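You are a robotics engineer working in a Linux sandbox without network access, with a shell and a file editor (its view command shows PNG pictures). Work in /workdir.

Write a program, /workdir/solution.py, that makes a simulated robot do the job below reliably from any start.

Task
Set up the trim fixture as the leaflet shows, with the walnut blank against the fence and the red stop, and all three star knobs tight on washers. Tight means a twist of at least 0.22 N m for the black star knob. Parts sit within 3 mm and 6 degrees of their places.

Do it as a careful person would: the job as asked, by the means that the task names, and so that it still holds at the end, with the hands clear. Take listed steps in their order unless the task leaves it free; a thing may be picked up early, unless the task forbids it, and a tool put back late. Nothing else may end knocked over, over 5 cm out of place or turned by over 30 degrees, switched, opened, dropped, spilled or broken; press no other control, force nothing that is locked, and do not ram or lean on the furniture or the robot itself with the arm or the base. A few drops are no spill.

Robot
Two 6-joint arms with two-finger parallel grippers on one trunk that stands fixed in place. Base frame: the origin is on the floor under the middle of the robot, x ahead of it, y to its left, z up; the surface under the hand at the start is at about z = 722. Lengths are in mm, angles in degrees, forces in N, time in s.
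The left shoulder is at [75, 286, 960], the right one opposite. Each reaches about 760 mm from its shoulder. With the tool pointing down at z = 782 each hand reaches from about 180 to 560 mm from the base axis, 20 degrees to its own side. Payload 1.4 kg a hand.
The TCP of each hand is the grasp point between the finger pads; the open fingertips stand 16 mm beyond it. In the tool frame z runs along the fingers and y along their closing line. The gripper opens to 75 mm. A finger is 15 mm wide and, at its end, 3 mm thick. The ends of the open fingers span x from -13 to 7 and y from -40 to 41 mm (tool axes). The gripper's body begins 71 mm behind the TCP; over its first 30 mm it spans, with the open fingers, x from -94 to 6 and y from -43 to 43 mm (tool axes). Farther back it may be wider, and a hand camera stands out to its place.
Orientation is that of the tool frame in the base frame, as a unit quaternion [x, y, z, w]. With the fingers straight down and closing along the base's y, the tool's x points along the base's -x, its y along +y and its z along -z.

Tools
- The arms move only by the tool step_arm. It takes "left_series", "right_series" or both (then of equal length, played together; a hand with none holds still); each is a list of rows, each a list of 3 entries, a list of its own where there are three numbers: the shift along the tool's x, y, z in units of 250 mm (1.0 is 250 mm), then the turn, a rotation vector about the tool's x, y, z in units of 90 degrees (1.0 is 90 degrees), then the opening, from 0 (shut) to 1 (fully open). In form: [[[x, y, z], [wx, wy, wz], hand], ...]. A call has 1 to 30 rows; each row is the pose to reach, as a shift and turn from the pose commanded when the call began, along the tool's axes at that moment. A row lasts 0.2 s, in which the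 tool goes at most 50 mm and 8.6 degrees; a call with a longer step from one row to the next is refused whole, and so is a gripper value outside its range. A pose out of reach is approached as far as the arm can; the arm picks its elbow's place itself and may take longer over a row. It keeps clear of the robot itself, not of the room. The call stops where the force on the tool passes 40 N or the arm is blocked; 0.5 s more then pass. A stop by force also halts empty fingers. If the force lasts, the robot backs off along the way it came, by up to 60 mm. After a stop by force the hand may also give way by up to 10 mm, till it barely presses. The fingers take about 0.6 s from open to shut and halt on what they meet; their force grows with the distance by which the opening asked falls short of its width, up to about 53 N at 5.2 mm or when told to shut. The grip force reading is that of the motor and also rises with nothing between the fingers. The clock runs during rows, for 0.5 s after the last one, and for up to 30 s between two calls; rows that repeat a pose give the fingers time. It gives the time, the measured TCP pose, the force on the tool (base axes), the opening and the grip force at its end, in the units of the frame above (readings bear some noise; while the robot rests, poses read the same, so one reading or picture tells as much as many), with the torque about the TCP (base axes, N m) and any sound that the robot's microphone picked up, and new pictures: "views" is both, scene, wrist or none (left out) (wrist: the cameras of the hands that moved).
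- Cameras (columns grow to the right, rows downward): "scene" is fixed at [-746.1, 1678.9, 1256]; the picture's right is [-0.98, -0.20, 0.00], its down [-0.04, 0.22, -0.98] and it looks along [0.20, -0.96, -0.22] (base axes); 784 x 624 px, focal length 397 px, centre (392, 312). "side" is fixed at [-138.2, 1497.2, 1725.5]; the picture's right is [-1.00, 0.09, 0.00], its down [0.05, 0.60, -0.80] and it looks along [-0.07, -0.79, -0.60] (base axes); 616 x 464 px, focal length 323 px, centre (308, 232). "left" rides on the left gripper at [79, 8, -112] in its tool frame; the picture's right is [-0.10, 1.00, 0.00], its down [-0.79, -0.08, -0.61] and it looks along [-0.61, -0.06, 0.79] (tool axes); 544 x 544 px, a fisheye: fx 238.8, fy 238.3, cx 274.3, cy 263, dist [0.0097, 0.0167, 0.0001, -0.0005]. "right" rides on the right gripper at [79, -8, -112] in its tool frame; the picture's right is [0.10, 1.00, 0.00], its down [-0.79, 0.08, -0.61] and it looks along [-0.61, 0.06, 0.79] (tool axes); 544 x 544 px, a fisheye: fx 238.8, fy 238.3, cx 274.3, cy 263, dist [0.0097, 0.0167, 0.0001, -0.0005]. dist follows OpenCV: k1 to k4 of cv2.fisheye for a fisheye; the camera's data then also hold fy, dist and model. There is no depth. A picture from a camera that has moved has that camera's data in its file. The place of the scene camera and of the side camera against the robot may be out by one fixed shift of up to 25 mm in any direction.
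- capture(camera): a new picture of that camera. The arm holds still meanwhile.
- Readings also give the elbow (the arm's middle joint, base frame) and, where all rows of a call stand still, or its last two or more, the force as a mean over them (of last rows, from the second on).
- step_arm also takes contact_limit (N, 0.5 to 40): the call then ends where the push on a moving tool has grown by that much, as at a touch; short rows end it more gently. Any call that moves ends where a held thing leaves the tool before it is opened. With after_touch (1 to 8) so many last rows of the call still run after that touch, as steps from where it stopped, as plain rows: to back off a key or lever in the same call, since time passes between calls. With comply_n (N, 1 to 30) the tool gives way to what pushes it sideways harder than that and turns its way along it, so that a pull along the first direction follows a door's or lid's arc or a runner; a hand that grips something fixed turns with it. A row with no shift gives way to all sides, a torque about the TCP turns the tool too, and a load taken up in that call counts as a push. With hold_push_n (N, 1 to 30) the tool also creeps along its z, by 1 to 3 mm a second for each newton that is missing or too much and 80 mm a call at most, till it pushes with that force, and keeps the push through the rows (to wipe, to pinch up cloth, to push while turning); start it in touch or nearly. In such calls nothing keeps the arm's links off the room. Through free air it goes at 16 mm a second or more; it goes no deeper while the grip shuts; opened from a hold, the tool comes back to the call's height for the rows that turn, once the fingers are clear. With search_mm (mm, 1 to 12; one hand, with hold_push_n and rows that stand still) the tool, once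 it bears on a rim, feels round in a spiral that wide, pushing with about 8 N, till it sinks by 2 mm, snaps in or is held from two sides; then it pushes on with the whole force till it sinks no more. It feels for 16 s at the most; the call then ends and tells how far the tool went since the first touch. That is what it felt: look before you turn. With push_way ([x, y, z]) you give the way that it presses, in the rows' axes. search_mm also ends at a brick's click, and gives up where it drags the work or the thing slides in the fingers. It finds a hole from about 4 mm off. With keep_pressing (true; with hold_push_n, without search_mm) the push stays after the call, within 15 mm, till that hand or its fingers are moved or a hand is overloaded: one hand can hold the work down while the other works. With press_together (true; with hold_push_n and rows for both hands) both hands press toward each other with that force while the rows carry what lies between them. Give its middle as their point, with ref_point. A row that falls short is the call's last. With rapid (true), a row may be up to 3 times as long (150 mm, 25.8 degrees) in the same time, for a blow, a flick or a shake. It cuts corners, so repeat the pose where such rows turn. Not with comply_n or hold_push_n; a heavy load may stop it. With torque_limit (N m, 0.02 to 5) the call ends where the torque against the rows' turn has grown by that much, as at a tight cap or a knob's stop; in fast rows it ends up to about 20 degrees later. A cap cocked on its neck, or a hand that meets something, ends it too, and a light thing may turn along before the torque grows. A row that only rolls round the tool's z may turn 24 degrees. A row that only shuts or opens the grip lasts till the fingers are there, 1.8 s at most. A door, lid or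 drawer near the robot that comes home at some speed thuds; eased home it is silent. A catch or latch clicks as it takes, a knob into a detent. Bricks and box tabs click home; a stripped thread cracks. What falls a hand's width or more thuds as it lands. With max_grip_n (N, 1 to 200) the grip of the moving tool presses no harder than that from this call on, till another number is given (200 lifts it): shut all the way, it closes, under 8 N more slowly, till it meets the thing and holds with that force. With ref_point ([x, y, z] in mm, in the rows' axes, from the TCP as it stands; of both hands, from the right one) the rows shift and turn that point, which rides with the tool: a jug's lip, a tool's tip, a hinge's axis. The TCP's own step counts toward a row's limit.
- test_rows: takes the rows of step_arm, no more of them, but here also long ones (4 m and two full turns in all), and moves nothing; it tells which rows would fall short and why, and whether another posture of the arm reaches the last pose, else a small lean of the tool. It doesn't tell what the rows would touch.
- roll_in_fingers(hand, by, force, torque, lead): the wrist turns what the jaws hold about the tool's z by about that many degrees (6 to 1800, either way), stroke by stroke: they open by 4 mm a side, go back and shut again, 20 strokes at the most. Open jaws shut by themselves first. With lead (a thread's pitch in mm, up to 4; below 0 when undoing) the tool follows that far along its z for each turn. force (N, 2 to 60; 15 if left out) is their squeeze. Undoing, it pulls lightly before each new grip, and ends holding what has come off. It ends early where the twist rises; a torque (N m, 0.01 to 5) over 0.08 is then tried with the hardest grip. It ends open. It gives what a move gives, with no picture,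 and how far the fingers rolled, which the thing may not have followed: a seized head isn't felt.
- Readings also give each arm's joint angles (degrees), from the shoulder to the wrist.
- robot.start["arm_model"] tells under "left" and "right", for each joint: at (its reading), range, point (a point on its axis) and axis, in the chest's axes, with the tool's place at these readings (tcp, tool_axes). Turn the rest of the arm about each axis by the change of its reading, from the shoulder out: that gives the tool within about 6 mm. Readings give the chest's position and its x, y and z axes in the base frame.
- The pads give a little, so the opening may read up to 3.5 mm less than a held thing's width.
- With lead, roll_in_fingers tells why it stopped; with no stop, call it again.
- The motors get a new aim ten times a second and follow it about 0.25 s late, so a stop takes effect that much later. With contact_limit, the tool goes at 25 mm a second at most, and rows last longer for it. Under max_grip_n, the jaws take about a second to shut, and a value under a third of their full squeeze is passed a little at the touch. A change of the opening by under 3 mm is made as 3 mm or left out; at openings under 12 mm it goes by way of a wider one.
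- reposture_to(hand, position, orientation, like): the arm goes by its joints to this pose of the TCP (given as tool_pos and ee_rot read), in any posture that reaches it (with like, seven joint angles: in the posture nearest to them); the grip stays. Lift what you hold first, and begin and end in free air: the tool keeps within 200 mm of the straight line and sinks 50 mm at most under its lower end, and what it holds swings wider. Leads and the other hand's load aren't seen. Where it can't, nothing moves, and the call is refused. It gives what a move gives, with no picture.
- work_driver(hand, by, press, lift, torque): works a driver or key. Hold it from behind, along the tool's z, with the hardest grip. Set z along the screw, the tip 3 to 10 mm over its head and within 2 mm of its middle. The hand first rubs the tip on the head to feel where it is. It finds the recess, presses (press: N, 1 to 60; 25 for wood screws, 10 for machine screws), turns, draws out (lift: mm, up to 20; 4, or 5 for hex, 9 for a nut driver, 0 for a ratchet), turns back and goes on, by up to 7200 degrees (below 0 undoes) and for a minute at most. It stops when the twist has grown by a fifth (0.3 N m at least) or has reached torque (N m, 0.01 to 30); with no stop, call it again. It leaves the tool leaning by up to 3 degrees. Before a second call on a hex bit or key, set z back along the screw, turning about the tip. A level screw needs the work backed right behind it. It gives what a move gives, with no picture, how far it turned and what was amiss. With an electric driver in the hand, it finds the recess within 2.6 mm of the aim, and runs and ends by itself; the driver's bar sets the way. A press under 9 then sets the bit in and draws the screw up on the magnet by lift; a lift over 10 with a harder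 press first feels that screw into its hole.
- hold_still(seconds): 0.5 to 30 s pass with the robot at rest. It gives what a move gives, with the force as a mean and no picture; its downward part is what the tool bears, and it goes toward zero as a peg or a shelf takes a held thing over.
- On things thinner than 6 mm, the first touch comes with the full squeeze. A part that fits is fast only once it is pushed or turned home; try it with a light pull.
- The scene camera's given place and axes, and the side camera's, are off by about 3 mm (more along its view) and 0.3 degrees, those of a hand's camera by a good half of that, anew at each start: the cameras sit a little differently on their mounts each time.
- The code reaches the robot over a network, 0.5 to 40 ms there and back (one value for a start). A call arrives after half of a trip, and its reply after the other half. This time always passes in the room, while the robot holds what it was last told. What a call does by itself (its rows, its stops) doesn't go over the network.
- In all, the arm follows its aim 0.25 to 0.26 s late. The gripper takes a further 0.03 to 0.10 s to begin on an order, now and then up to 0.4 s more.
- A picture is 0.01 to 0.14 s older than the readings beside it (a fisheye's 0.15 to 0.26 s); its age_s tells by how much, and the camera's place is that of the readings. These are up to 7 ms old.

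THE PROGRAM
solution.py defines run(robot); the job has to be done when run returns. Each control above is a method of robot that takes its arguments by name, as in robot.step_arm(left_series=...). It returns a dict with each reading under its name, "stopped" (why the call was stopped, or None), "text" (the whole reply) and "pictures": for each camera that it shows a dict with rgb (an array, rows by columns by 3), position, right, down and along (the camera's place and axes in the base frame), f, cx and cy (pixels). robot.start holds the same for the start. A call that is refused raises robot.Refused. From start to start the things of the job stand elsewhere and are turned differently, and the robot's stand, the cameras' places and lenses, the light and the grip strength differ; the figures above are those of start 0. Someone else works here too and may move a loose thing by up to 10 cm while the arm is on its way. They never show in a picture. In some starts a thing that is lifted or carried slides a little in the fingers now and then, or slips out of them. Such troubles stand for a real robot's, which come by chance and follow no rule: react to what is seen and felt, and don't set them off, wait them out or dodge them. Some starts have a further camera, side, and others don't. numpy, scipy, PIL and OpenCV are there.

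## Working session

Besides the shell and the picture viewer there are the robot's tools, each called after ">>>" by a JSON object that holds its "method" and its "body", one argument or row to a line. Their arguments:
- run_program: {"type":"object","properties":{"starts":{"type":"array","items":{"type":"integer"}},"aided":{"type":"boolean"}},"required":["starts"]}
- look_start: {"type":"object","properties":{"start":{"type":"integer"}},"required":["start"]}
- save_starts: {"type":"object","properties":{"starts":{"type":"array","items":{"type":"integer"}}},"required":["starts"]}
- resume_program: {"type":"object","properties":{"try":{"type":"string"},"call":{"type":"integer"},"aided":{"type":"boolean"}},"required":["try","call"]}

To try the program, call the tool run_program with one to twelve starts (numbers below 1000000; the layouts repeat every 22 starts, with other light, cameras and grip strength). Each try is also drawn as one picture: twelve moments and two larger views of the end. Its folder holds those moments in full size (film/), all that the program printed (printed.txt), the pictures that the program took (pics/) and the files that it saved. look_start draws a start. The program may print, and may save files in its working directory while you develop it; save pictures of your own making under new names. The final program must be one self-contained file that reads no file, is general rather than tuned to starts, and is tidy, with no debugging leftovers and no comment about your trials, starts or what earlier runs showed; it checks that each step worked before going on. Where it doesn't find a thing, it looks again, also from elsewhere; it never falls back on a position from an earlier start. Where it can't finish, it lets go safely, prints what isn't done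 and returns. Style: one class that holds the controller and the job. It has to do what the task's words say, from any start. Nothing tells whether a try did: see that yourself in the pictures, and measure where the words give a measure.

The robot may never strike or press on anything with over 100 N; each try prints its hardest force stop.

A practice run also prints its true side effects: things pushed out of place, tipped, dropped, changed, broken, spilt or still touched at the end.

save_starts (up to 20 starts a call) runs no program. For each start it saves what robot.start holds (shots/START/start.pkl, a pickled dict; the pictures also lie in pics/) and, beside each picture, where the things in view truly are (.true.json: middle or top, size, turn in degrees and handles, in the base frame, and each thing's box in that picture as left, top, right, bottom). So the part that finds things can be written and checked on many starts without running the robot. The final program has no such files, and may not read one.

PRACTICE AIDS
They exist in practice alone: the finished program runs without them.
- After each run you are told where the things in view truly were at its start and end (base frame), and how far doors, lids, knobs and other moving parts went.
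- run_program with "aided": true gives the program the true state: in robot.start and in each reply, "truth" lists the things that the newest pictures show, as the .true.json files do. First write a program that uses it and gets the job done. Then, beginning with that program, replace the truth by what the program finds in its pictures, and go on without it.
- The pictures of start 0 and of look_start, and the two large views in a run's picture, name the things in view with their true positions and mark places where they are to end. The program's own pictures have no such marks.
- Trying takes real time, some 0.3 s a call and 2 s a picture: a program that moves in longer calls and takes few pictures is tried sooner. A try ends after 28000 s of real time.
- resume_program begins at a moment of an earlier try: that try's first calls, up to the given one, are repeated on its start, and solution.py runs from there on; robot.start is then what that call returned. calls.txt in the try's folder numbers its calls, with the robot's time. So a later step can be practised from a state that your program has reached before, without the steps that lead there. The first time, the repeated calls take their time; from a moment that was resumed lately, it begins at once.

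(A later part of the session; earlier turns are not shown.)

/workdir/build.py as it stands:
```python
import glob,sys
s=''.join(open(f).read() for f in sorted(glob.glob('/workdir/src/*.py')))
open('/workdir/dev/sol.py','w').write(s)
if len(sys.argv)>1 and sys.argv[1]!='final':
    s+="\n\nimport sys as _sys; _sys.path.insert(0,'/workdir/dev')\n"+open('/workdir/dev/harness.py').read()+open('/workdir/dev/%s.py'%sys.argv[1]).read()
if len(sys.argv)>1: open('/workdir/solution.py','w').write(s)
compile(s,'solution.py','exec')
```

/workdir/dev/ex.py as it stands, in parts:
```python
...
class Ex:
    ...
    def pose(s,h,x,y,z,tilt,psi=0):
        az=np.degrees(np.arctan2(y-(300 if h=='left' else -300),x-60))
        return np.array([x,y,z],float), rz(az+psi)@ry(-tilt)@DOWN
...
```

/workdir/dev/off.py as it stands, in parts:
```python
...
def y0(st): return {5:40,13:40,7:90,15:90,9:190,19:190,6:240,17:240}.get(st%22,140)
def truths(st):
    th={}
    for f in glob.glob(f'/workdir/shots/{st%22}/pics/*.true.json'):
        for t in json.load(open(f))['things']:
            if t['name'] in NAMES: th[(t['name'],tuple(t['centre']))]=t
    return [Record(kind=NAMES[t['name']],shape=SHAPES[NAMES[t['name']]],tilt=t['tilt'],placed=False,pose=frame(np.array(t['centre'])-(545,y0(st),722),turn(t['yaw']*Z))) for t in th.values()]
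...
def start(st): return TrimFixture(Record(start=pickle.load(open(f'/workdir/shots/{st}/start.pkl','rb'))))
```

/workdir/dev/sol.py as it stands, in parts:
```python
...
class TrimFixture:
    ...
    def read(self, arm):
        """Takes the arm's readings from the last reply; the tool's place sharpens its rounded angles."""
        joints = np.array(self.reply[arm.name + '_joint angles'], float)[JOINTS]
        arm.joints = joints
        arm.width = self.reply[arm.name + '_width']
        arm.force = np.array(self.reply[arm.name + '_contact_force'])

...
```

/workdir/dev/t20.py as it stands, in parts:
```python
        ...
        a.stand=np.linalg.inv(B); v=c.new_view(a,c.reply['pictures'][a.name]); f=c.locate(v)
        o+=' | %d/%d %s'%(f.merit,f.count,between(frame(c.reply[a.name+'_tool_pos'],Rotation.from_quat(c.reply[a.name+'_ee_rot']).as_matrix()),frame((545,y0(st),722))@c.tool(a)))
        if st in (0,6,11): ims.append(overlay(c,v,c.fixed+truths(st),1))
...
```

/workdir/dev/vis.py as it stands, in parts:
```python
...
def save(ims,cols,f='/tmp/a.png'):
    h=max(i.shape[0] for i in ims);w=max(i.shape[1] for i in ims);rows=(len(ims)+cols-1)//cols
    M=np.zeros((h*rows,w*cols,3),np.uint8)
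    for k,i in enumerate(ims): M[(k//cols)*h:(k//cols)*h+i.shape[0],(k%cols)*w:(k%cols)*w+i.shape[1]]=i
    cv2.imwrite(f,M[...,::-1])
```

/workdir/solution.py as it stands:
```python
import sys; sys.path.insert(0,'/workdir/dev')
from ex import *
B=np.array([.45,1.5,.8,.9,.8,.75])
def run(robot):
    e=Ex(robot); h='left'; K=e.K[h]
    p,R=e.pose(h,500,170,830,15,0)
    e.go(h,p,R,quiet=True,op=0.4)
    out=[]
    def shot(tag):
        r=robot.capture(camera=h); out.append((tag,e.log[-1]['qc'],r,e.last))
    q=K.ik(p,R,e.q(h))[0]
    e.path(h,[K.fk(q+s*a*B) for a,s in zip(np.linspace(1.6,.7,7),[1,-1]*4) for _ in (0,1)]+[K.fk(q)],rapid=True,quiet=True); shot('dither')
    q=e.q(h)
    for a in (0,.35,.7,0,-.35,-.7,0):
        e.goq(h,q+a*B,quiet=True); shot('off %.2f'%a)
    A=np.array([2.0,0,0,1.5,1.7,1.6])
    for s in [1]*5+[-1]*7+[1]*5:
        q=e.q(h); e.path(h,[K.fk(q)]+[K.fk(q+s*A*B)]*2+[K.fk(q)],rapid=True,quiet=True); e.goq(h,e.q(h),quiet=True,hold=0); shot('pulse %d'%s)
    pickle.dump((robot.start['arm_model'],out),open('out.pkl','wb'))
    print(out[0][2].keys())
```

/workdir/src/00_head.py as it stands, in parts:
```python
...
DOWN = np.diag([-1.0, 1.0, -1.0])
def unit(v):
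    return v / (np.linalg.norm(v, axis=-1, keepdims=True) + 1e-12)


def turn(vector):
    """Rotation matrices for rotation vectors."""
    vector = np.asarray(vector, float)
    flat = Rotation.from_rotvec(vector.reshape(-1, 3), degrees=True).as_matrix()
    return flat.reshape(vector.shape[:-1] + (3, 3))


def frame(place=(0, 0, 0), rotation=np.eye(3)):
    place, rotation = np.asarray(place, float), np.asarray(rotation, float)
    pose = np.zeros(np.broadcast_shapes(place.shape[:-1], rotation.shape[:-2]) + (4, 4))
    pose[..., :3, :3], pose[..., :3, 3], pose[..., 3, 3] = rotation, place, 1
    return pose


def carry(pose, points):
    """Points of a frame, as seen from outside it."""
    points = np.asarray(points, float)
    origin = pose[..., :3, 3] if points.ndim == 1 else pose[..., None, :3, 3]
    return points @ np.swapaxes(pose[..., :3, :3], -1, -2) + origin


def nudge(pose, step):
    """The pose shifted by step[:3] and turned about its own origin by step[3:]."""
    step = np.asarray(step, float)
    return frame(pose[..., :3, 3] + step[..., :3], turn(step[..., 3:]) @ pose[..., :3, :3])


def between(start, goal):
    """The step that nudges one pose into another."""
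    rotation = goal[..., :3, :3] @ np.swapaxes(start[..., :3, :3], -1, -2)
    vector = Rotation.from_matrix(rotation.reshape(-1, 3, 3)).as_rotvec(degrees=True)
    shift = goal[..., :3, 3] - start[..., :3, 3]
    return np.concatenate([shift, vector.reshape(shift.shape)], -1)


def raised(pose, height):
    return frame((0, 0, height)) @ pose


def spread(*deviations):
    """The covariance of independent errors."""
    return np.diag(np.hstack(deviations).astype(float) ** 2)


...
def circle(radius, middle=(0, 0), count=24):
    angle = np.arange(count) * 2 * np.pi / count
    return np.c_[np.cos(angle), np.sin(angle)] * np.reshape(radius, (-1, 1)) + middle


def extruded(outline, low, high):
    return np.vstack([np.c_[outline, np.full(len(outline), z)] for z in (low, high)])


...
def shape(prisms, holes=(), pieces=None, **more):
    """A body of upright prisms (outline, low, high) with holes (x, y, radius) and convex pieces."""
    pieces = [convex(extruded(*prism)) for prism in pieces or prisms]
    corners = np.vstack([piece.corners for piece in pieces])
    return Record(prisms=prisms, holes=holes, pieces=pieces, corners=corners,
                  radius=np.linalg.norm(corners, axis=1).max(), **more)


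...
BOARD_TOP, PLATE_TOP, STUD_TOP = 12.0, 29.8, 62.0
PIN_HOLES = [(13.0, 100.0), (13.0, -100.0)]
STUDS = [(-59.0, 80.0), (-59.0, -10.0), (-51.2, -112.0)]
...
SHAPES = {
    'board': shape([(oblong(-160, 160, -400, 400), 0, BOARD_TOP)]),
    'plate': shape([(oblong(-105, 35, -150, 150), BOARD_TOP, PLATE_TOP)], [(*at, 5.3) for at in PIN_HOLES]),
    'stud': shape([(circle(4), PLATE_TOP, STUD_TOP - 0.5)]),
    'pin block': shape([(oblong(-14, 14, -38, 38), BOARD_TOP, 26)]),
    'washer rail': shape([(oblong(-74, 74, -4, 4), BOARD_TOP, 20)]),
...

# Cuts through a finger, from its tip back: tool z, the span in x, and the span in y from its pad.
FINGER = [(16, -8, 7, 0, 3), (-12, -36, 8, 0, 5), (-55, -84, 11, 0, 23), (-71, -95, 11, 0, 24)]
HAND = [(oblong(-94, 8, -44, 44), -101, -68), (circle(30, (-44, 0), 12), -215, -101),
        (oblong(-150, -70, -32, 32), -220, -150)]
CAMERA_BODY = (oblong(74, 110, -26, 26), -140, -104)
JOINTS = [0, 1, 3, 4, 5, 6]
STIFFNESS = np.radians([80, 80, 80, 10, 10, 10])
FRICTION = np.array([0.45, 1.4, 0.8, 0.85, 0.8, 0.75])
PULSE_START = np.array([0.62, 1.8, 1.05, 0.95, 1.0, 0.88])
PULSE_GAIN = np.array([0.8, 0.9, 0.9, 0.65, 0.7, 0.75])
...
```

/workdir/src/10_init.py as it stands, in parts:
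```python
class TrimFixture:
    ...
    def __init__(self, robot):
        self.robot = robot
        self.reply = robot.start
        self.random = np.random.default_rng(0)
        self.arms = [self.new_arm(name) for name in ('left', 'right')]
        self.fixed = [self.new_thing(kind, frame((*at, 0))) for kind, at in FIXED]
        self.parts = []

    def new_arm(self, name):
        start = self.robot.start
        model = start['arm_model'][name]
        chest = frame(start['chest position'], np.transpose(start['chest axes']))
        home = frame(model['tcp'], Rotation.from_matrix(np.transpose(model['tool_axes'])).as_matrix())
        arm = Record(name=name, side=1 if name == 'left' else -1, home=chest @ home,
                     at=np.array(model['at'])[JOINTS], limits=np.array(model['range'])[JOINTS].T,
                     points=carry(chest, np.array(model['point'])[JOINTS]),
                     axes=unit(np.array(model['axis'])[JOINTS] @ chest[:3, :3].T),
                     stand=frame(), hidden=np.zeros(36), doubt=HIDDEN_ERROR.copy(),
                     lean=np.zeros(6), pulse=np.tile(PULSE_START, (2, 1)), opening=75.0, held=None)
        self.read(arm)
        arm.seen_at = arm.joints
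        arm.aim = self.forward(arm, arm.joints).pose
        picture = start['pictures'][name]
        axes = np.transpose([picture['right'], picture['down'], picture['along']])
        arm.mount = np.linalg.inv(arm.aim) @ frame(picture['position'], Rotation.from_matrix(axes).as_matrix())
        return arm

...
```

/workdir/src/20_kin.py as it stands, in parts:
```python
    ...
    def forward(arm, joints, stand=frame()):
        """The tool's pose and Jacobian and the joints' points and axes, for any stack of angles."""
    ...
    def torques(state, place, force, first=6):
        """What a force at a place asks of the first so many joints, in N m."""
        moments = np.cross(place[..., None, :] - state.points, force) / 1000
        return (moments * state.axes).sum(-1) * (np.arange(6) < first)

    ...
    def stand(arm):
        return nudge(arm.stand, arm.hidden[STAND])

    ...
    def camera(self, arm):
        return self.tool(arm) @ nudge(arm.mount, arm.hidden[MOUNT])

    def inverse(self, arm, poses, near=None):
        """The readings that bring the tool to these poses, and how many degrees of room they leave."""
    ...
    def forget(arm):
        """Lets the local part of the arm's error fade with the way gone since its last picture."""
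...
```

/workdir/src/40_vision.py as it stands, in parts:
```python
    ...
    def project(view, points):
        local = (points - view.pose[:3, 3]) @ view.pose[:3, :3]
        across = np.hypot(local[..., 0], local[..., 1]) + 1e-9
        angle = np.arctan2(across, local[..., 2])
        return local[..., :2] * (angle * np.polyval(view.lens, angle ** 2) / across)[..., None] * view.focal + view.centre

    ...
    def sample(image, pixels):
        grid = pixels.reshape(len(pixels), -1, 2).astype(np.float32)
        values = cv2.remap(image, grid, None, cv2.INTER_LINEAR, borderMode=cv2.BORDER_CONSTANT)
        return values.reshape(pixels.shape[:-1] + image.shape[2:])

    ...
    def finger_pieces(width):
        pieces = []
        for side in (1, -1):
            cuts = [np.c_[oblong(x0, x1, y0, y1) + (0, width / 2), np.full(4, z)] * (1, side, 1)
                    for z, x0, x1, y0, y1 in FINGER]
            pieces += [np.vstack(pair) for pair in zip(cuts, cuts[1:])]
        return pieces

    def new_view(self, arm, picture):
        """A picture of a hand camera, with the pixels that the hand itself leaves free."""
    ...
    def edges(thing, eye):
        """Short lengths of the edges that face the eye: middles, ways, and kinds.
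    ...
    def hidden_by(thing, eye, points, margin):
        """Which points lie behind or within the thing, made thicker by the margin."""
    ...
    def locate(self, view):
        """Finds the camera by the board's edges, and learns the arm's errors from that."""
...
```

View /tmp/a.png

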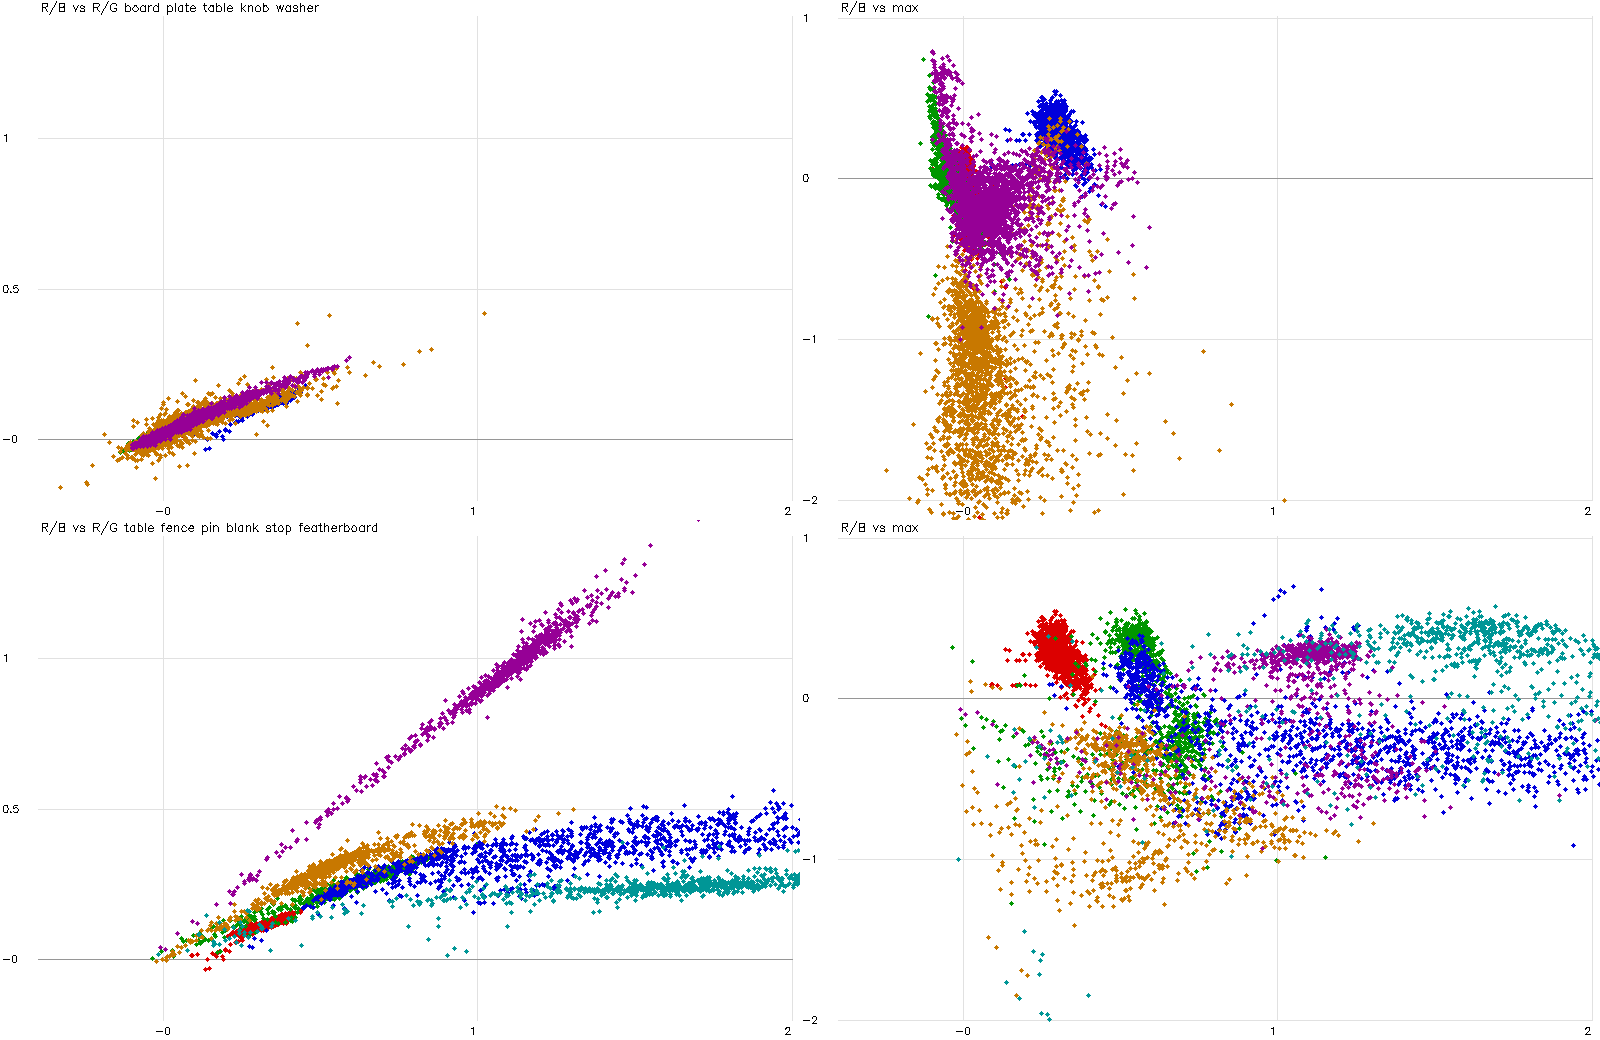

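```bash
cd /workdir/dev; cat >> off.py <<'E'
def crop(c,v,at,size,px=250,things=(),allthings=()):
    eye=v.pose[:3,3]; at=np.array(at,float); z=at-eye; D=np.linalg.norm(z); z/=D; x=unit(np.cross(z,Z)); y=np.cross(z,x)
    a=(np.arange(px)-px/2+.5)/px*size
    uv=c.project(v,at+a[None,:,None]*x+a[:,None,None]*y).astype(np.float32)
    im=cv2.remap(v.image.astype(np.float32),uv,None,cv2.INTER_LANCZOS4).clip(0,255).astype(np.uint8)
    for t in things:
        P,W,k=c.edges(t,eye); ok=np.ones(len(P),bool)
        for o in list(things)+list(allthings): ok&=~c.hidden_by(o,eye,P,-0.3)
        d=P[ok]-eye; d=d/(d@z)[:,None]*D
        for p in np.c_[d@x,d@y]/size*px+px/2-.5:
            if np.abs(p).max()<1e4: cv2.circle(im,tuple(np.round(p*16).astype(int)),12,(255,0,255) if t.kind!='stop' else (0,255,255),-1,cv2.LINE_AA,4)
    cv2.putText(im,'%d el%d'%(D,np.degrees(np.arcsin(-z[2]))),(3,12),0,0.42,(0,0,255))
    return im
def allviews():
    V=pickle.load(open('/workdir/dev/views.pkl','rb'))
    for st,v in V: v.image=v.image.astype(np.float32)
    return V
E
cat > t22.py <<'E'
from off import *
V=allviews(); c=start(0); ims=[]
for at,size in (((-30,-262,21),70),((-85,-345,35),110)):
    r=[(np.linalg.norm(v.pose[:3,3]-at),i) for i,(st,v) in enumerate(V) if c.sample(v.free.astype(np.float32),c.project(v,np.array([at],float)))[0]>.9]
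    for d,i in sorted(r)[:36:3]:
        st,v=V[i]; ims.append(crop(c,v,at,size,250,truths(st)+c.fixed if len(ims)%2 else ()))
save(ims,6)
E
python3 t22.py
```

```text
(no output)
```

View /tmp/a.png

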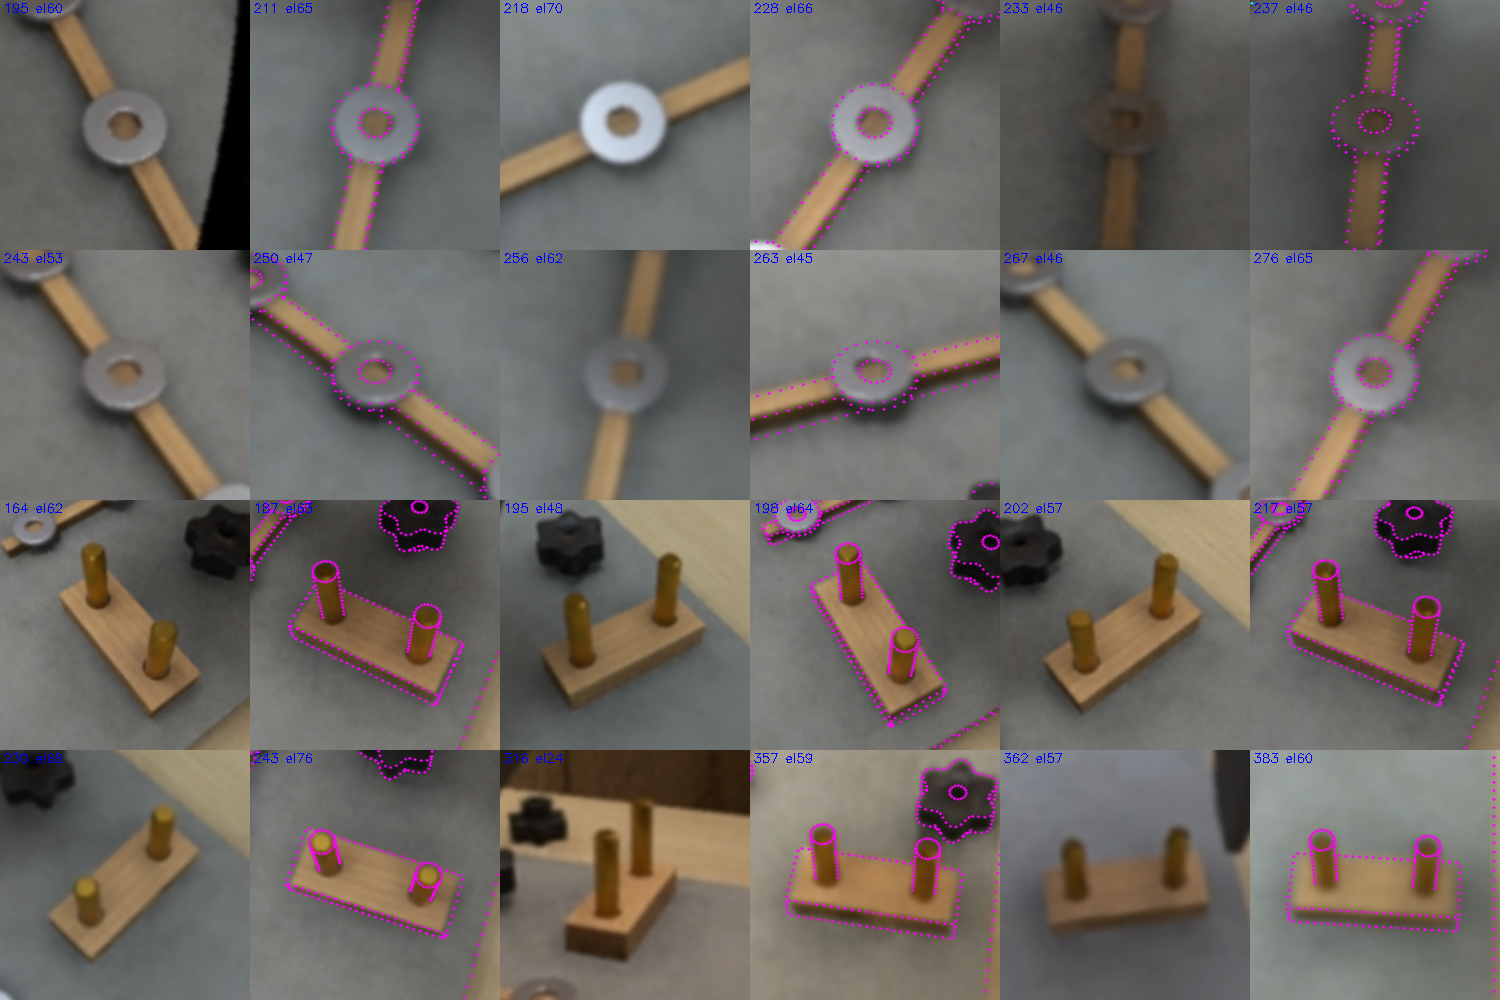

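```bash
cd /workdir/src
cat > 30_motion.py <<'E'
    # Motion

    def read(self, arm):
        """Takes the arm's readings from the last reply; the tool's place sharpens its rounded angles."""
        joints = np.array(self.reply[arm.name + '_joint angles'], float)[JOINTS]
        state = self.forward(arm, joints)
        slope = state.jacobian[:3]
        miss = self.reply[arm.name + '_tool_pos'] - state.pose[:3, 3]
        arm.joints = joints + slope.T @ np.linalg.solve(slope @ slope.T + 6 * np.eye(3), miss)
        arm.width = self.reply[arm.name + '_width']
        arm.force = np.array(self.reply[arm.name + '_contact_force'])

    def take_aim(self, arm, joints):
        """Sends the arm to an absolute aim, so that the program knows what the motors were told."""
        arm.aim = self.forward(arm, joints).pose
        self.robot.reposture_to(hand=arm.name, position=arm.aim[:3, 3].tolist(),
                                orientation=Rotation.from_matrix(arm.aim[:3, :3]).as_quat().tolist())
        self.reply = self.robot.hold_still(seconds=0.5)
        self.read(arm)

    def play(self, arm, rows, views='none', **options):
        """Plays rows of joint aims, with what the held part weighs made up for."""
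        rows = np.array(rows) + arm.lean
        if arm.held:
            state = self.state(arm)
            rows -= self.torques(state, arm.held.pose[:3, 3], -9.81 * arm.held.shape.mass * Z) / STIFFNESS
        aims = self.forward(arm, np.clip(rows, arm.limits[0] + 0.3, arm.limits[1] - 0.3)).pose
        for first in range(0, len(aims), 30):
            steps = between(frame(), np.linalg.inv(arm.aim) @ aims[first:first + 30])
            series = [[(step[:3] / 250).tolist(), (step[3:] / 90).tolist(), arm.opening / 75] for step in steps]
            self.reply = self.robot.step_arm(**{arm.name + '_series': series}, views=views, rapid=True, **options)
            arm.aim = aims[first + len(steps) - 1]
            self.read(arm)
            if arm.held:
                arm.held.pose = self.camera(arm) @ arm.grasp
            if self.reply['stopped']:
                reason = self.reply['stopped']
                self.take_aim(arm, arm.joints - (0, 2, 0, 0, 0, 0))
                raise RuntimeError(f'the {arm.name} arm was stopped: {reason}')

    def rows_along(self, arm, waypoints, speed):
        """Rows through joint waypoints that start and end gently and lead each joint by its friction."""
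        waypoints = np.array(waypoints)
        poses = self.forward(arm, waypoints).pose
        lengths = np.maximum(np.linalg.norm(np.diff(poses[:, :3, 3], axis=0), axis=1),
                             np.abs(np.diff(waypoints, axis=0)).max(1) * 4) + 1e-6
        along = np.r_[0, np.cumsum(lengths)]
        phase = np.linspace(0, 1, int(along[-1] / speed) + 4)
        eased = along[-1] * (phase - 0.7 * np.sin(2 * np.pi * phase) / (2 * np.pi))
        rows = np.transpose([np.interp(eased, along, column) for column in waypoints.T])
        half = (len(rows) + 1) // 2
        ways = np.array([rows[min(index + 2, len(rows) - 1)] - rows[max(index - half // 2 - 2, 0)]
                         for index in range(len(rows))])
        whole = waypoints[-1] - waypoints[0]
        ways = np.where(np.abs(ways) > 0.15, ways, whole * (np.abs(whole) > 0.15))
        return list(rows + np.sign(ways) * FRICTION)

    def follow(self, arm, *legs):
        """Moves through legs of (joint waypoints, mm a row) and leaves the motors slack at the end."""
        rows, joints = [], arm.joints
        for waypoints, speed in legs:
            rows += self.rows_along(arm, [joints, *waypoints], speed)
            joints = waypoints[-1]
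        self.play(arm, rows + [rows[-1]] * 2 + [joints])

    def line(self, arm, goal, start=None, near=None):
        """Joint waypoints on a straight line, as far as the arm reaches along it."""
        start = self.tool(arm) if start is None else start
        poses = nudge(start, between(start, goal) * np.linspace(0.2, 1, 5)[:, None])
        joints, room = self.inverse(arm, poses, arm.joints if near is None else near)
        return joints if room.min() >= 0 else joints[:max(1, np.argmax(room < 0))]

    def slide(self, arm, goal, speed=12):
        self.follow(arm, (self.line(arm, goal), speed))

    def travel(self, arm, goal):
        """Goes to these joint angles over everything on the table."""
        ground = self.relief(12, [arm.held])
        points = np.vstack([self.hand_points(arm.opening), self.held_points(arm)])
        phase = np.linspace(0, 1, 21)[1:, None]
        for arch in (0, 4, 8, 14, 22, 32):
            path = arm.joints + (goal - arm.joints) * np.clip(phase * 1.25 - 0.125, 0, 1)
            path[:, 1] -= arch * np.minimum(1, 10 * np.minimum(phase, 1 - phase))[:, 0]
            gaps = self.clearance(ground, self.state(arm, np.vstack([arm.joints, path])).pose, points)
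            distance = np.abs(goal - arm.joints).max()
            if gaps[2:-2].min() > min(30, min(gaps[0], gaps[-1]) - 2 + distance):
                break
        self.follow(arm, (path, 45))

    def pulse(self, arm, error, point, spin=0.5, height=0.5):
        """Corrects a small error of a point that rides with the tool, by one kick of the joints.

        The wrist's joints take fine steps and the large ones coarse steps, so the wrist goes first.
        """
        state = self.state(arm)
        slope = state.jacobian.copy()
        slope[:3] += np.radians(np.cross(slope[3:].T, point - state.pose[:3, 3]).T)
        weights = np.array([1, 1, height, 1.0, 1.0, spin])
        slope, error = slope * weights[:, None], error * weights
        step, used = np.zeros(6), np.ones(6, bool)
        for least in ((0.12, 0.18, 0.25, 0, 0, 0), (0.1, 0.12, 0.15, 0.05, 0.05, 0.1), 0):
            step = np.linalg.solve((slope * used).T @ (slope * used) + spread([0.7, 0.5, 0.5, 0.1, 0.1, 0.1]),
                                   (slope * used).T @ error)
            used &= np.abs(step) > least
        start, way, size = arm.joints, np.sign(step) * used, np.abs(step)
        if size.max() > 2.5:
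            self.follow(arm, ([start + step], 10))
            return
        row, column = (way > 0).astype(int), np.arange(6)
        kick = start + way * (arm.pulse[row, column] + size + (1 / PULSE_GAIN - 1) * np.minimum(size, 0.8))
        self.play(arm, [start, kick, kick, start + step])
        gone = (arm.joints - start) * way
        short = np.where(gone < 0.03, np.maximum(size, 0.2), size - gone)
        learnt = arm.pulse[row, column] + 0.5 * np.clip(short, -0.5, 0.5) * used
        arm.pulse[row, column] = np.clip(learnt, 0.5 * PULSE_START, 2 * PULSE_START)

    def settle(self, arm, goal, across=1.0, upright=1.5, tries=5):
        """Brings the tool to a pose close by, going by the readings."""
        for _ in range(tries):
            tool = self.tool(arm)
            error = between(tool, goal)
            if np.hypot(*error[:2]) < across and abs(error[2]) < upright and np.abs(error[3:]).max() < 1.2:
                break
            self.pulse(arm, error, tool[:3, 3], height=across / upright)

    def grip(self, arm, opening, force=200):
        arm.opening = float(np.clip(opening, 0, 75))
        self.play(arm, [arm.joints] * 5, max_grip_n=force)

    def look(self, arm):
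        """Takes a picture with the arm at rest and finds the camera in it."""
        self.play(arm, [arm.joints], views='wrist')
        self.forget(arm)
        view = self.new_view(arm, self.reply['pictures'][arm.name])
        self.locate(view)
        if arm.held:
            arm.held.pose = self.camera(arm) @ arm.grasp
        return view

E
cat > 50_plan.py <<'E'
    # Planning

    def relief(self, margin, without=()):
        """A map of the heights on the table, a cell to the millimetre, with everything made wider."""
        ground = np.zeros(2 * RELIEF_MIDDLE, np.float32)
        things = [thing for thing in self.fixed + self.parts if all(thing is not other for other in without)]
        pieces = [carry(thing.pose, piece.corners) for thing in things for piece in thing.shape.pieces]
        for piece in sorted(pieces, key=lambda corners: corners[:, 2].max()):
            outline = cv2.convexHull(np.round(piece[:, :2] + RELIEF_MIDDLE)[:, ::-1].astype(np.int32))
            cv2.fillConvexPoly(ground, outline, float(piece[:, 2].max()))
        behind = ground[RELIEF_MIDDLE[0] + LEAFLET_FOOT:, RELIEF_MIDDLE[1] - 220:RELIEF_MIDDLE[1] + 220]
        np.maximum(behind, np.arange(len(behind))[:, None] * 1.45 + 3, out=behind)
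        return cv2.dilate(ground, cv2.getStructuringElement(cv2.MORPH_ELLIPSE, (2 * margin + 1,) * 2))

    @staticmethod
    def height_at(ground, points):
        cells = np.clip(np.round(points[..., :2]).astype(int) + RELIEF_MIDDLE, 0, 2 * RELIEF_MIDDLE - 1)
        return ground[cells[..., 0], cells[..., 1]]

    def clearance(self, ground, poses, points):
        points = carry(poses, points)
        return (points[..., 2] - self.height_at(ground, points)).min(-1)

    @staticmethod
    def fill(corners, spacing):
        """Points about this far apart between all pairs of corners, and the corners themselves."""
        share = np.linspace(0, 1, 2 + int(np.ptp(corners, axis=0).max() / spacing))[:, None, None, None]
        points = (corners[:, None] * share + corners * (1 - share)).reshape(-1, 3)
        return np.vstack([corners, points[np.unique(points // spacing, axis=0, return_index=True)[1]]])

    def hand_points(self, opening):
        key = int(opening)
        if key not in self.hand_clouds:
            fingers = self.finger_pieces(key)
            self.hand_clouds[key] = np.vstack(
                [self.fill(piece, 6 if piece[:, 2].max() > 0 else 14) for piece in fingers]
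                + [self.fill(extruded(*prism), 20) for prism in (HAND[0], CAMERA_BODY)] + [extruded(*HAND[2])])
        return self.hand_clouds[key]

    def held_points(self, arm):
        if not arm.held:
            return np.zeros((0, 3))
        in_hand = np.linalg.inv(self.tool(arm)) @ arm.held.pose
        return carry(in_hand, np.vstack([self.fill(piece.corners[::1 + len(piece.corners) // 12], 12)
                                         for piece in arm.held.shape.pieces]))

    @staticmethod
    def grips(kind):
        """Ways to hold a part: the tool's pose in the part's frame, the width, and a cost for each."""
        poses, widths, costs = [], [], []
        for yaw, width, point, cost in GRIPS[kind]:
            for x, z, pad_cost in PADS[kind]:
                for side in (0, 180):
                    pitch = np.arange(-180, 180, 5.0)[:, None]
                    rotation = turn((yaw + side) * Z) @ turn(-pitch * Y) @ DOWN
                    poses.append(frame(point - rotation @ (x, 0, z), rotation))
                    widths.append(np.full(len(pitch), width))
                    costs.append(np.full(len(pitch), cost + pad_cost))
        return Record(poses=np.concatenate(poses), widths=np.concatenate(widths), costs=np.concatenate(costs))

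    def reach_cost(self, arm, tools, openings, grounds):
        """How awkward each of these tool poses is; infinite where it can't be taken."""
        cost = np.full(len(tools), np.inf)
        wrist = carry(np.linalg.inv(self.stand(arm)) @ tools, (-44, 0, -165)) - arm.points[0]
        open_to = ((np.abs(tools[:, 2, 1]) < 0.3) & (tools[:, 2, 2] < -0.55) & (np.hypot(*wrist.T[:2]) < 570)
                   & (tools[:, 0, 0] * wrist[:, 0] + tools[:, 1, 0] * wrist[:, 1] < 0.65 * np.hypot(*wrist.T[:2])))
        for opening in np.unique(openings[open_to]):
            chosen = np.flatnonzero(open_to & (openings == opening))
            tight, wide = (self.clearance(ground, tools[chosen], self.hand_points(opening)) for ground in grounds)
            cost[chosen] = np.where(tight > -1, np.clip(2 - tight, 0, 3) / 3 + np.clip(2 - wide, 0, 4) / 4, np.inf)
        chosen = np.flatnonzero(np.isfinite(cost))
        if len(chosen):
            joints, room = self.inverse(arm, tools[chosen])
            lean = np.degrees(np.arccos(-tools[chosen, 2, 2].clip(-1, 1)))
            cost[chosen] += (np.where(room > 2.5, np.clip(14 - room, 0, 14) ** 2 / 70, np.inf) + (lean / 35) ** 2
                             + (joints[:, 5] / 130) ** 2 + np.abs(tools[chosen, 2, 1]) * 6)
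        return cost

    def station(self, poses, grips, grounds, extra=0.0):
        """A place for a part, in its equal poses, with what each grip of each arm costs there."""
        tools = poses[:, None] @ grips.poses
        openings = np.broadcast_to(np.minimum(75, grips.widths + 2 * JAW_ROOM), tools.shape[:2]).ravel()
        costs = np.array([self.reach_cost(arm, tools.reshape(-1, 4, 4), openings, grounds)
                          .reshape(tools.shape[:2]) + extra for arm in self.arms])
        return Record(poses=poses, choice=costs.argmin(1), cost=costs.min(1))

    def free_spots(self, part, ground):
        """Clear, level places in front of the board, one between the arms and one before each."""
        bases = [carry(self.stand(arm), arm.points[0]) for arm in self.arms]
        grid = np.stack(np.meshgrid(np.arange(-280, -190, 10), np.arange(-450, 451, 10)), -1).reshape(-1, 2)
        ring = np.vstack([circle(radius) for radius in np.linspace(4, min(part.shape.radius + 22, 45), 6)])
        grid = grid[self.height_at(ground, grid[:, None] + ring).max(1) < 1]
        wishes = [bases[0] * share + bases[1] * (1 - share) + (280, 0, 0) for share in (0.5, 0.2, 0.8)]
        return [grid[np.linalg.norm(grid - wish[:2], axis=1).argmin()] for wish in wishes]

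    def plan(self, part, goal, resting_places=()):
        """The first carry of the cheapest way to the goal, by way of resting places if need be."""
        kind, grips = part.kind, self.grips(part.kind)
        grounds = [self.relief(margin, [part]) for margin in (2, 6)]
        equals = frame(rotation=EQUAL_TURNS[kind])
        spins = frame(rotation=turn(np.arange(0, 360, 15)[:, None] * Z))
        finals = goal @ (spins if kind in ROUND else equals)
        low_view = -(finals[:, None] @ grips.poses)[..., 2, :3] @ unit(np.array([79, 0, -120]))
        squint = np.clip(low_view + 0.75, 0, 1) ** 2 * 25
        if kind == 'knob':
            squint = squint + np.where(grips.widths > 37, np.inf, 0)
        stations = [self.station(part.pose @ equals, grips, grounds), self.station(finals, grips, grounds, squint)]
        route = self.cheapest(stations, grips)
        if route.cost > 2 * CARRY_COST + 3:
            upright = part.pose[2, 2] > 0.9 or kind in ('pin', 'washer')
            stations += [self.station(pose @ spins, grips, grounds) for pose in resting_places]
            for spot in self.free_spots(part, grounds[0]):
                for rest in RESTS[kind][:1 if upright else None]:
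                    pose = frame((*spot, 0)) @ rest
                    if kind in ROUND and abs(rest[2, 2]) > 0.99:
                        variants = [pose @ spins]
                    else:
                        variants = frame(pose[:3, 3], spins[::2, :3, :3] @ pose[:3, :3])[:, None] @ equals
                    for poses in variants:
                        if self.clearance(grounds[1], poses[0], self.fill(part.shape.corners[::1 + len(part.shape.corners) // 12], 10)) > -1:
                            stations.append(self.station(poses, grips, grounds, RELAY_COST.get(kind, 0)))
            route = self.cheapest(stations, grips)
        if not np.isfinite(route.cost):
            return None
        start, end = stations[0], stations[route.station]
        return Record(arm=self.arms[route.arm], final=route.station == 1, width=grips.widths[route.grip],
                      cost=route.cost, grip=grips.poses[route.grip],
                      start=start.poses[start.choice[route.arm, route.grip]],
                      end=end.poses[end.choice[route.arm, route.grip]])

    @staticmethod
    def cheapest(stations, grips):
        """The first step from station 0 on the cheapest chain of carries to station 1."""
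        costs = np.array([station.cost for station in stations])
        steps = np.array([(costs + cost + grips.costs).min((1, 2)) for cost in costs]) + CARRY_COST
        to_go = np.where(np.arange(len(stations)) == 1, 0, np.inf)
        for _ in range(4):
            to_go = np.minimum(to_go, (steps + to_go).min(1))
        station = 1 + np.argmin((steps[0] + to_go)[1:])
        first = costs[0] + costs[station] + grips.costs
        arm, grip = np.unravel_index(first.argmin(), first.shape)
        return Record(cost=to_go[0], station=station, arm=arm, grip=grip)

E
python3 - <<'E'
s=open('00_head.py').read()
s=s.replace('''# Cuts through a finger''','''LEAFLET_FOOT = 172
RELIEF_MIDDLE = np.array([450, 700])


def resting(kind, *tilts):
    """The poses in which a part lies on the level z = 0 after these turns."""
    rotations = turn(np.array(tilts, float))
    return [frame((0, 0, -(SHAPES[kind].corners @ rotation[2]).min()), rotation) for rotation in rotations]


ROUND = ('pin', 'washer', 'knob')
HALF_TURNS = turn(180 * np.vstack([np.zeros(3), Y, X, Z]))
ROUND_TURNS = (turn(np.arange(0, 180, 15)[:, None] * Z)[:, None] @ HALF_TURNS).reshape(-1, 3, 3)
EQUAL_TURNS = {'pin': ROUND_TURNS, 'washer': ROUND_TURNS, 'knob': turn(np.arange(0, 360, 60)[:, None] * Z),
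               'fence': HALF_TURNS, 'blank': HALF_TURNS, 'stop': HALF_TURNS[:2], 'featherboard': HALF_TURNS[:1]}
RESTS = {'pin': resting('pin', 0 * X, 90 * Y), 'washer': resting('washer', 0 * X),
         'knob': resting('knob', 0 * X, 53 * X, 90 * X, 180 * X), 'fence': resting('fence', 0 * X, 90 * X),
         'blank': resting('blank', 0 * X, 90 * X), 'stop': resting('stop', 0 * X),
         'featherboard': resting('featherboard', 0 * X)}

# Grips: the turn of the closing line from the part's y, the width, the point held, and a cost.
GRIPS = {'pin': [(0, 10, (0, 0, 15), 0)],
         'washer': [(0, 24, (0, 0, 0), 0)],
         'knob': [(0, 35, (0, 0, 5.5), 0), (90, 40, (0, 0, 5.5), 0.5)],
         'fence': [(0, 30, (x, 0, 2), (x / 35) ** 2) for x in range(-60, 61, 15)],
         'blank': [(0, 12, (x, 0, 1), (x / 60) ** 2) for x in range(-80, 81, 20)],
         'stop': [(90, 44, (0, y, 2), (y / 30) ** 2) for y in (-12, 0, 12)] + [(0, 70, (0, 0, 2), 3)],
         'featherboard': [(0, 59, (x, 0, 2), (x / 30) ** 2) for x in range(-45, 46, 15)]}
# Where on the pads that point may lie: tool x and z, and a cost.
PADS = {'pin': [(-1, 5, 0)], 'washer': [(0, 11.5, 0), (0, 14.3, 1), (4, 14.5, 1.5), (-5, 14.5, 1.5)],
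        'knob': [(-0.5, 9, 0)], 'fence': [(-2, 3, 0)], 'blank': [(-1, 8, 0)],
        'stop': [(-0.5, 9, 0), (0, 11, 0.3)], 'featherboard': [(-0.5, 9, 0), (0, 11, 0.3)]}
JAW_ROOM = 6
CARRY_COST = 3
RELAY_COST = {'pin': 3}

# Cuts through a finger''')
open('00_head.py','w').write(s)
s=open('10_init.py').read()
s=s.replace("        self.parts = []\n","        self.parts = []\n        self.hand_clouds = {}\n")
s=s.replace("        self.read(arm)\n        arm.seen_at","        self.read(arm)\n        arm.seen_at")
open('10_init.py','w').write(s)
E
cd ..; python3 build.py; cd dev; cat > t23.py <<'E'
from off import *
import sys
def goals():
    g=[('pin',frame((*PIN_HOLES[0],37))),('pin',frame((*PIN_HOLES[1],37))),('fence',frame((13,0,PLATE_TOP+15),turn(90*Z))),('stop',frame((STUDS[2][0]+13,-112,PLATE_TOP+8),turn(-90*Z))),('blank',frame((-20,22,PLATE_TOP+10),turn(90*Z))),('featherboard',frame((-59+14.6,35,PLATE_TOP+8+16),turn(-90*Z)))]
    g+=[('washer',frame((*s,PLATE_TOP+17.5+5))) for s in STUDS]+[('knob',frame((*s,PLATE_TOP+19+12))) for s in STUDS]
    return g
def setup(st):
    c=start(st); c.parts=truths(st)
    for a in c.arms: a.stand=frame((-545,-y0(st),-722))
    for t in c.parts:
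        if t.kind=='knob' and t.tilt>20: t.pose=t.pose@frame(rotation=turn(t.tilt*X))
    return c
if __name__=='__main__':
  for st in map(int,sys.argv[1:]):
    c=setup(st); o=[]; t0=time.time()
    for kind,goal in goals():
        part=max([t for t in c.parts if t.kind==kind and not t.placed],key=lambda t:t.pose[1,3]-t.pose[0,3]*.01); s=kind[:2]+':'
        for k in range(5):
            p=c.plan(part,goal,[frame((*PIN_HOLES[1],37))] if kind=='pin' and goal[1,3]>0 and part.pose[1,3]<-120 else [])
            if not p: s+='NONE'; break
            a,b=p.start@p.grip,p.end@p.grip; th=lambda T:np.degrees(np.arctan2(-T[2,0],-T[2,2]))
            s+='%s%d/%d%s(%d,%d)'%(p.arm.name[0].upper(),th(a),th(b),'w%d'%p.width if kind=='stop' else '',c.inverse(p.arm,a)[1],c.inverse(p.arm,b)[1])
            part.pose=p.end
            if p.final: break
        part.pose=goal; part.placed=True
        if kind=='blank': part.pose=frame((12,0,0))@goal
        if kind=='featherboard': part.pose=raised(goal,-16)
        o.append(s)
    print(st,y0(st),'%.0fs'%(time.time()-t0),' '.join(o),flush=True)
E
export OMP_NUM_THREADS=1 OPENBLAS_NUM_THREADS=1; python3 t23.py 0 5
```

```text
0 140 9s pi:L35/35(17,75) pi:R29/29(53,20) fe:L9/9(41,14) st:R29/29w70(23,52)L9/9w44(47,15) bl:L5/5(24,34) fe:L20/19(15,6)L-9/-9(40,22) wa:L-19/-19(7,15) wa:R29/29(73,21) wa:R15/15(21,14) kn:L9/9(21,46) kn:R29/29(74,18) kn:NONE
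5 40 11s pi:R19/19(64,26)L29/29(7,62) pi:R-15/-15(13,11) fe:L19/19(70,11) st:R19/19w44(16,33)R5/5w44(24,16) bl:L5/5(38,15) fe:NONE wa:R29/29(52,26) wa:R0/0(27,9) wa:R9/9(23,36) kn:R-9/27(41,29)R-27/25(18,58)L0/0(42,20) kn:R25/25(22,46) kn:R5/5(34,22)
```

```bash
cd /workdir/dev; export OMP_NUM_THREADS=1 OPENBLAS_NUM_THREADS=1; python3 t23.py 1 2 3 4 6 7 8 9 10 11 > /tmp/o1 & python3 t23.py 12 13 14 15 16 17 18 19 20 21 > /tmp/o2; wait; cat /tmp/o1 /tmp/o2 | sed -E 's/\([0-9]+,[0-9]+\)//g'
```

```text
1 140 12s pi:L35/35 pi:R29/29 fe:L5/5 st:NONE bl:NONE fe:L15/15 wa:L-19/-19 wa:R29/29 wa:R15/15 kn:L9/9 kn:R29/29 kn:R-22/-22R27/-25L9/9
2 140 17s pi:L35/35 pi:R29/29 fe:L5/5 st:NONE bl:NONE fe:L15/15 wa:L-19/-19 wa:R29/29 wa:R15/15 kn:R10/47R-27/25L0/0 kn:R29/29 kn:R-17/-17R27/-25L9/9
3 140 12s pi:L35/35 pi:R29/29 fe:L5/5 st:L29/29w44L9/9w44 bl:NONE fe:L35/34L0/0 wa:L-19/-19 wa:R29/29 wa:R15/15 kn:R2/2R-27/25L0/0 kn:R29/29 kn:R15/14
4 140 7s pi:L35/35 pi:R29/29 fe:L5/5 st:NONE bl:NONE fe:NONE wa:L-19/-19 wa:R29/29 wa:R15/15 kn:L9/9 kn:R29/29 kn:R15/14
6 240 8s pi:L19/19 pi:L25/25 fe:L5/5 st:L19/19w70L5/5w44 bl:L5/5 fe:L40/40L0/0 wa:L5/5 wa:L-9/-9 wa:R29/29 kn:L0/0 kn:R25/25L0/0 kn:R29/29
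7 90 9s pi:R25/25L25/25 pi:R-15/-15 fe:L0/0 st:R40/40w70R9/9w44 bl:L5/5L0/0 fe:L0/0 wa:L29/29 wa:R19/19 wa:R9/9 kn:L9/9 kn:R-19/-19 kn:R15/14
8 140 8s pi:L35/35 pi:R29/29 fe:L5/5 st:R50/50w44L9/9w44 bl:NONE fe:L40/40L0/0 wa:L-19/-19 wa:R29/29 wa:R15/15 kn:L9/9 kn:R29/29 kn:R14/14
9 190 8s pi:L25/25 pi:L35/35 fe:L5/5 st:NONE bl:L5/5 fe:L29/29L9/9 wa:L15/15 wa:L25/25 wa:R25/25 kn:L0/0 kn:R34/35L0/0 kn:R25/25
10 140 6s pi:L35/35 pi:R29/29 fe:L9/9 st:NONE bl:L0/0 fe:L0/0 wa:L-19/-19 wa:R29/29 wa:R15/15 kn:L9/9 kn:R29/29 kn:R14/14
11 140 10s pi:L35/35 pi:R29/29 fe:L5/5 st:NONE bl:NONE fe:L9/9 wa:L-19/-19 wa:R29/29 wa:R15/15 kn:L9/9 kn:R5/5L0/0 kn:NONE
12 140 7s pi:L35/35 pi:R29/29 fe:L5/5 st:R40/40w70L9/9w44 bl:NONE fe:L0/0 wa:L-19/-19 wa:R29/29 wa:R15/15 kn:L15/15 kn:R29/29 kn:R15/15
13 40 8s pi:R19/19L29/29 pi:R-15/-15 fe:L5/5L-9/-9 st:L29/29w44R5/5w44 bl:L5/5 fe:L0/0 wa:R29/29 wa:R0/0 wa:R9/9 kn:L25/25 kn:R15/15 kn:R19/19
14 140 9s pi:L35/35 pi:R29/29 fe:L9/9 st:L35/34w44L9/9w44 bl:L0/0 fe:L25/25L-9/-9 wa:L-19/-19 wa:R29/29 wa:R15/15 kn:L27/-25L0/0 kn:R29/29 kn:R25/25
15 90 8s pi:R25/25L25/25 pi:R25/25 fe:L-9/-9 st:L40/40w44R9/9w44 bl:L0/0 fe:L15/15L0/0 wa:L29/29 wa:R19/19 wa:R9/9 kn:L29/29 kn:R-19/-19 kn:R14/14
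16 140 3s pi:L35/35 pi:R29/29 fe:L9/9 st:L29/29w44 bl:L0/0 fe:L15/15 wa:L-19/-19 wa:R29/29 wa:R15/15 kn:L15/15 kn:R29/29 kn:R14/15
17 240 9s pi:L19/19 pi:L25/25 fe:L5/5 st:NONE bl:NONE fe:L5/5 wa:L5/5 wa:L-9/-9 wa:R29/29 kn:L5/5 kn:R25/25L0/0 kn:R29/29
18 140 8s pi:L35/35 pi:R29/29 fe:L9/9 st:L40/40w44L9/9w44 bl:L5/5 fe:L5/5 wa:L-19/-19 wa:R29/29 wa:R15/15 kn:L9/9 kn:R29/29 kn:NONE
19 190 8s pi:L25/25 pi:L35/35 fe:L5/5 st:NONE bl:L5/5 fe:L29/29R0/0L0/0 wa:L15/15 wa:L25/25 wa:R25/25 kn:L0/0 kn:R29/29L0/0 kn:R25/25
20 140 13s pi:L35/35 pi:R29/29 fe:L0/0 st:R40/40w70L9/9w44 bl:NONE fe:NONE wa:L25/25 wa:R29/29 wa:R15/15 kn:L9/9 kn:R29/29 kn:R10/47R-27/25L9/9
21 140 7s pi:L35/35 pi:R29/29 fe:L9/9 st:R45/45w70R15/15w44 bl:L0/0 fe:L-5/-5L-5/-5 wa:L-19/-19 wa:R29/29 wa:R15/15 kn:L15/15 kn:R29/29 kn:R15/14
```

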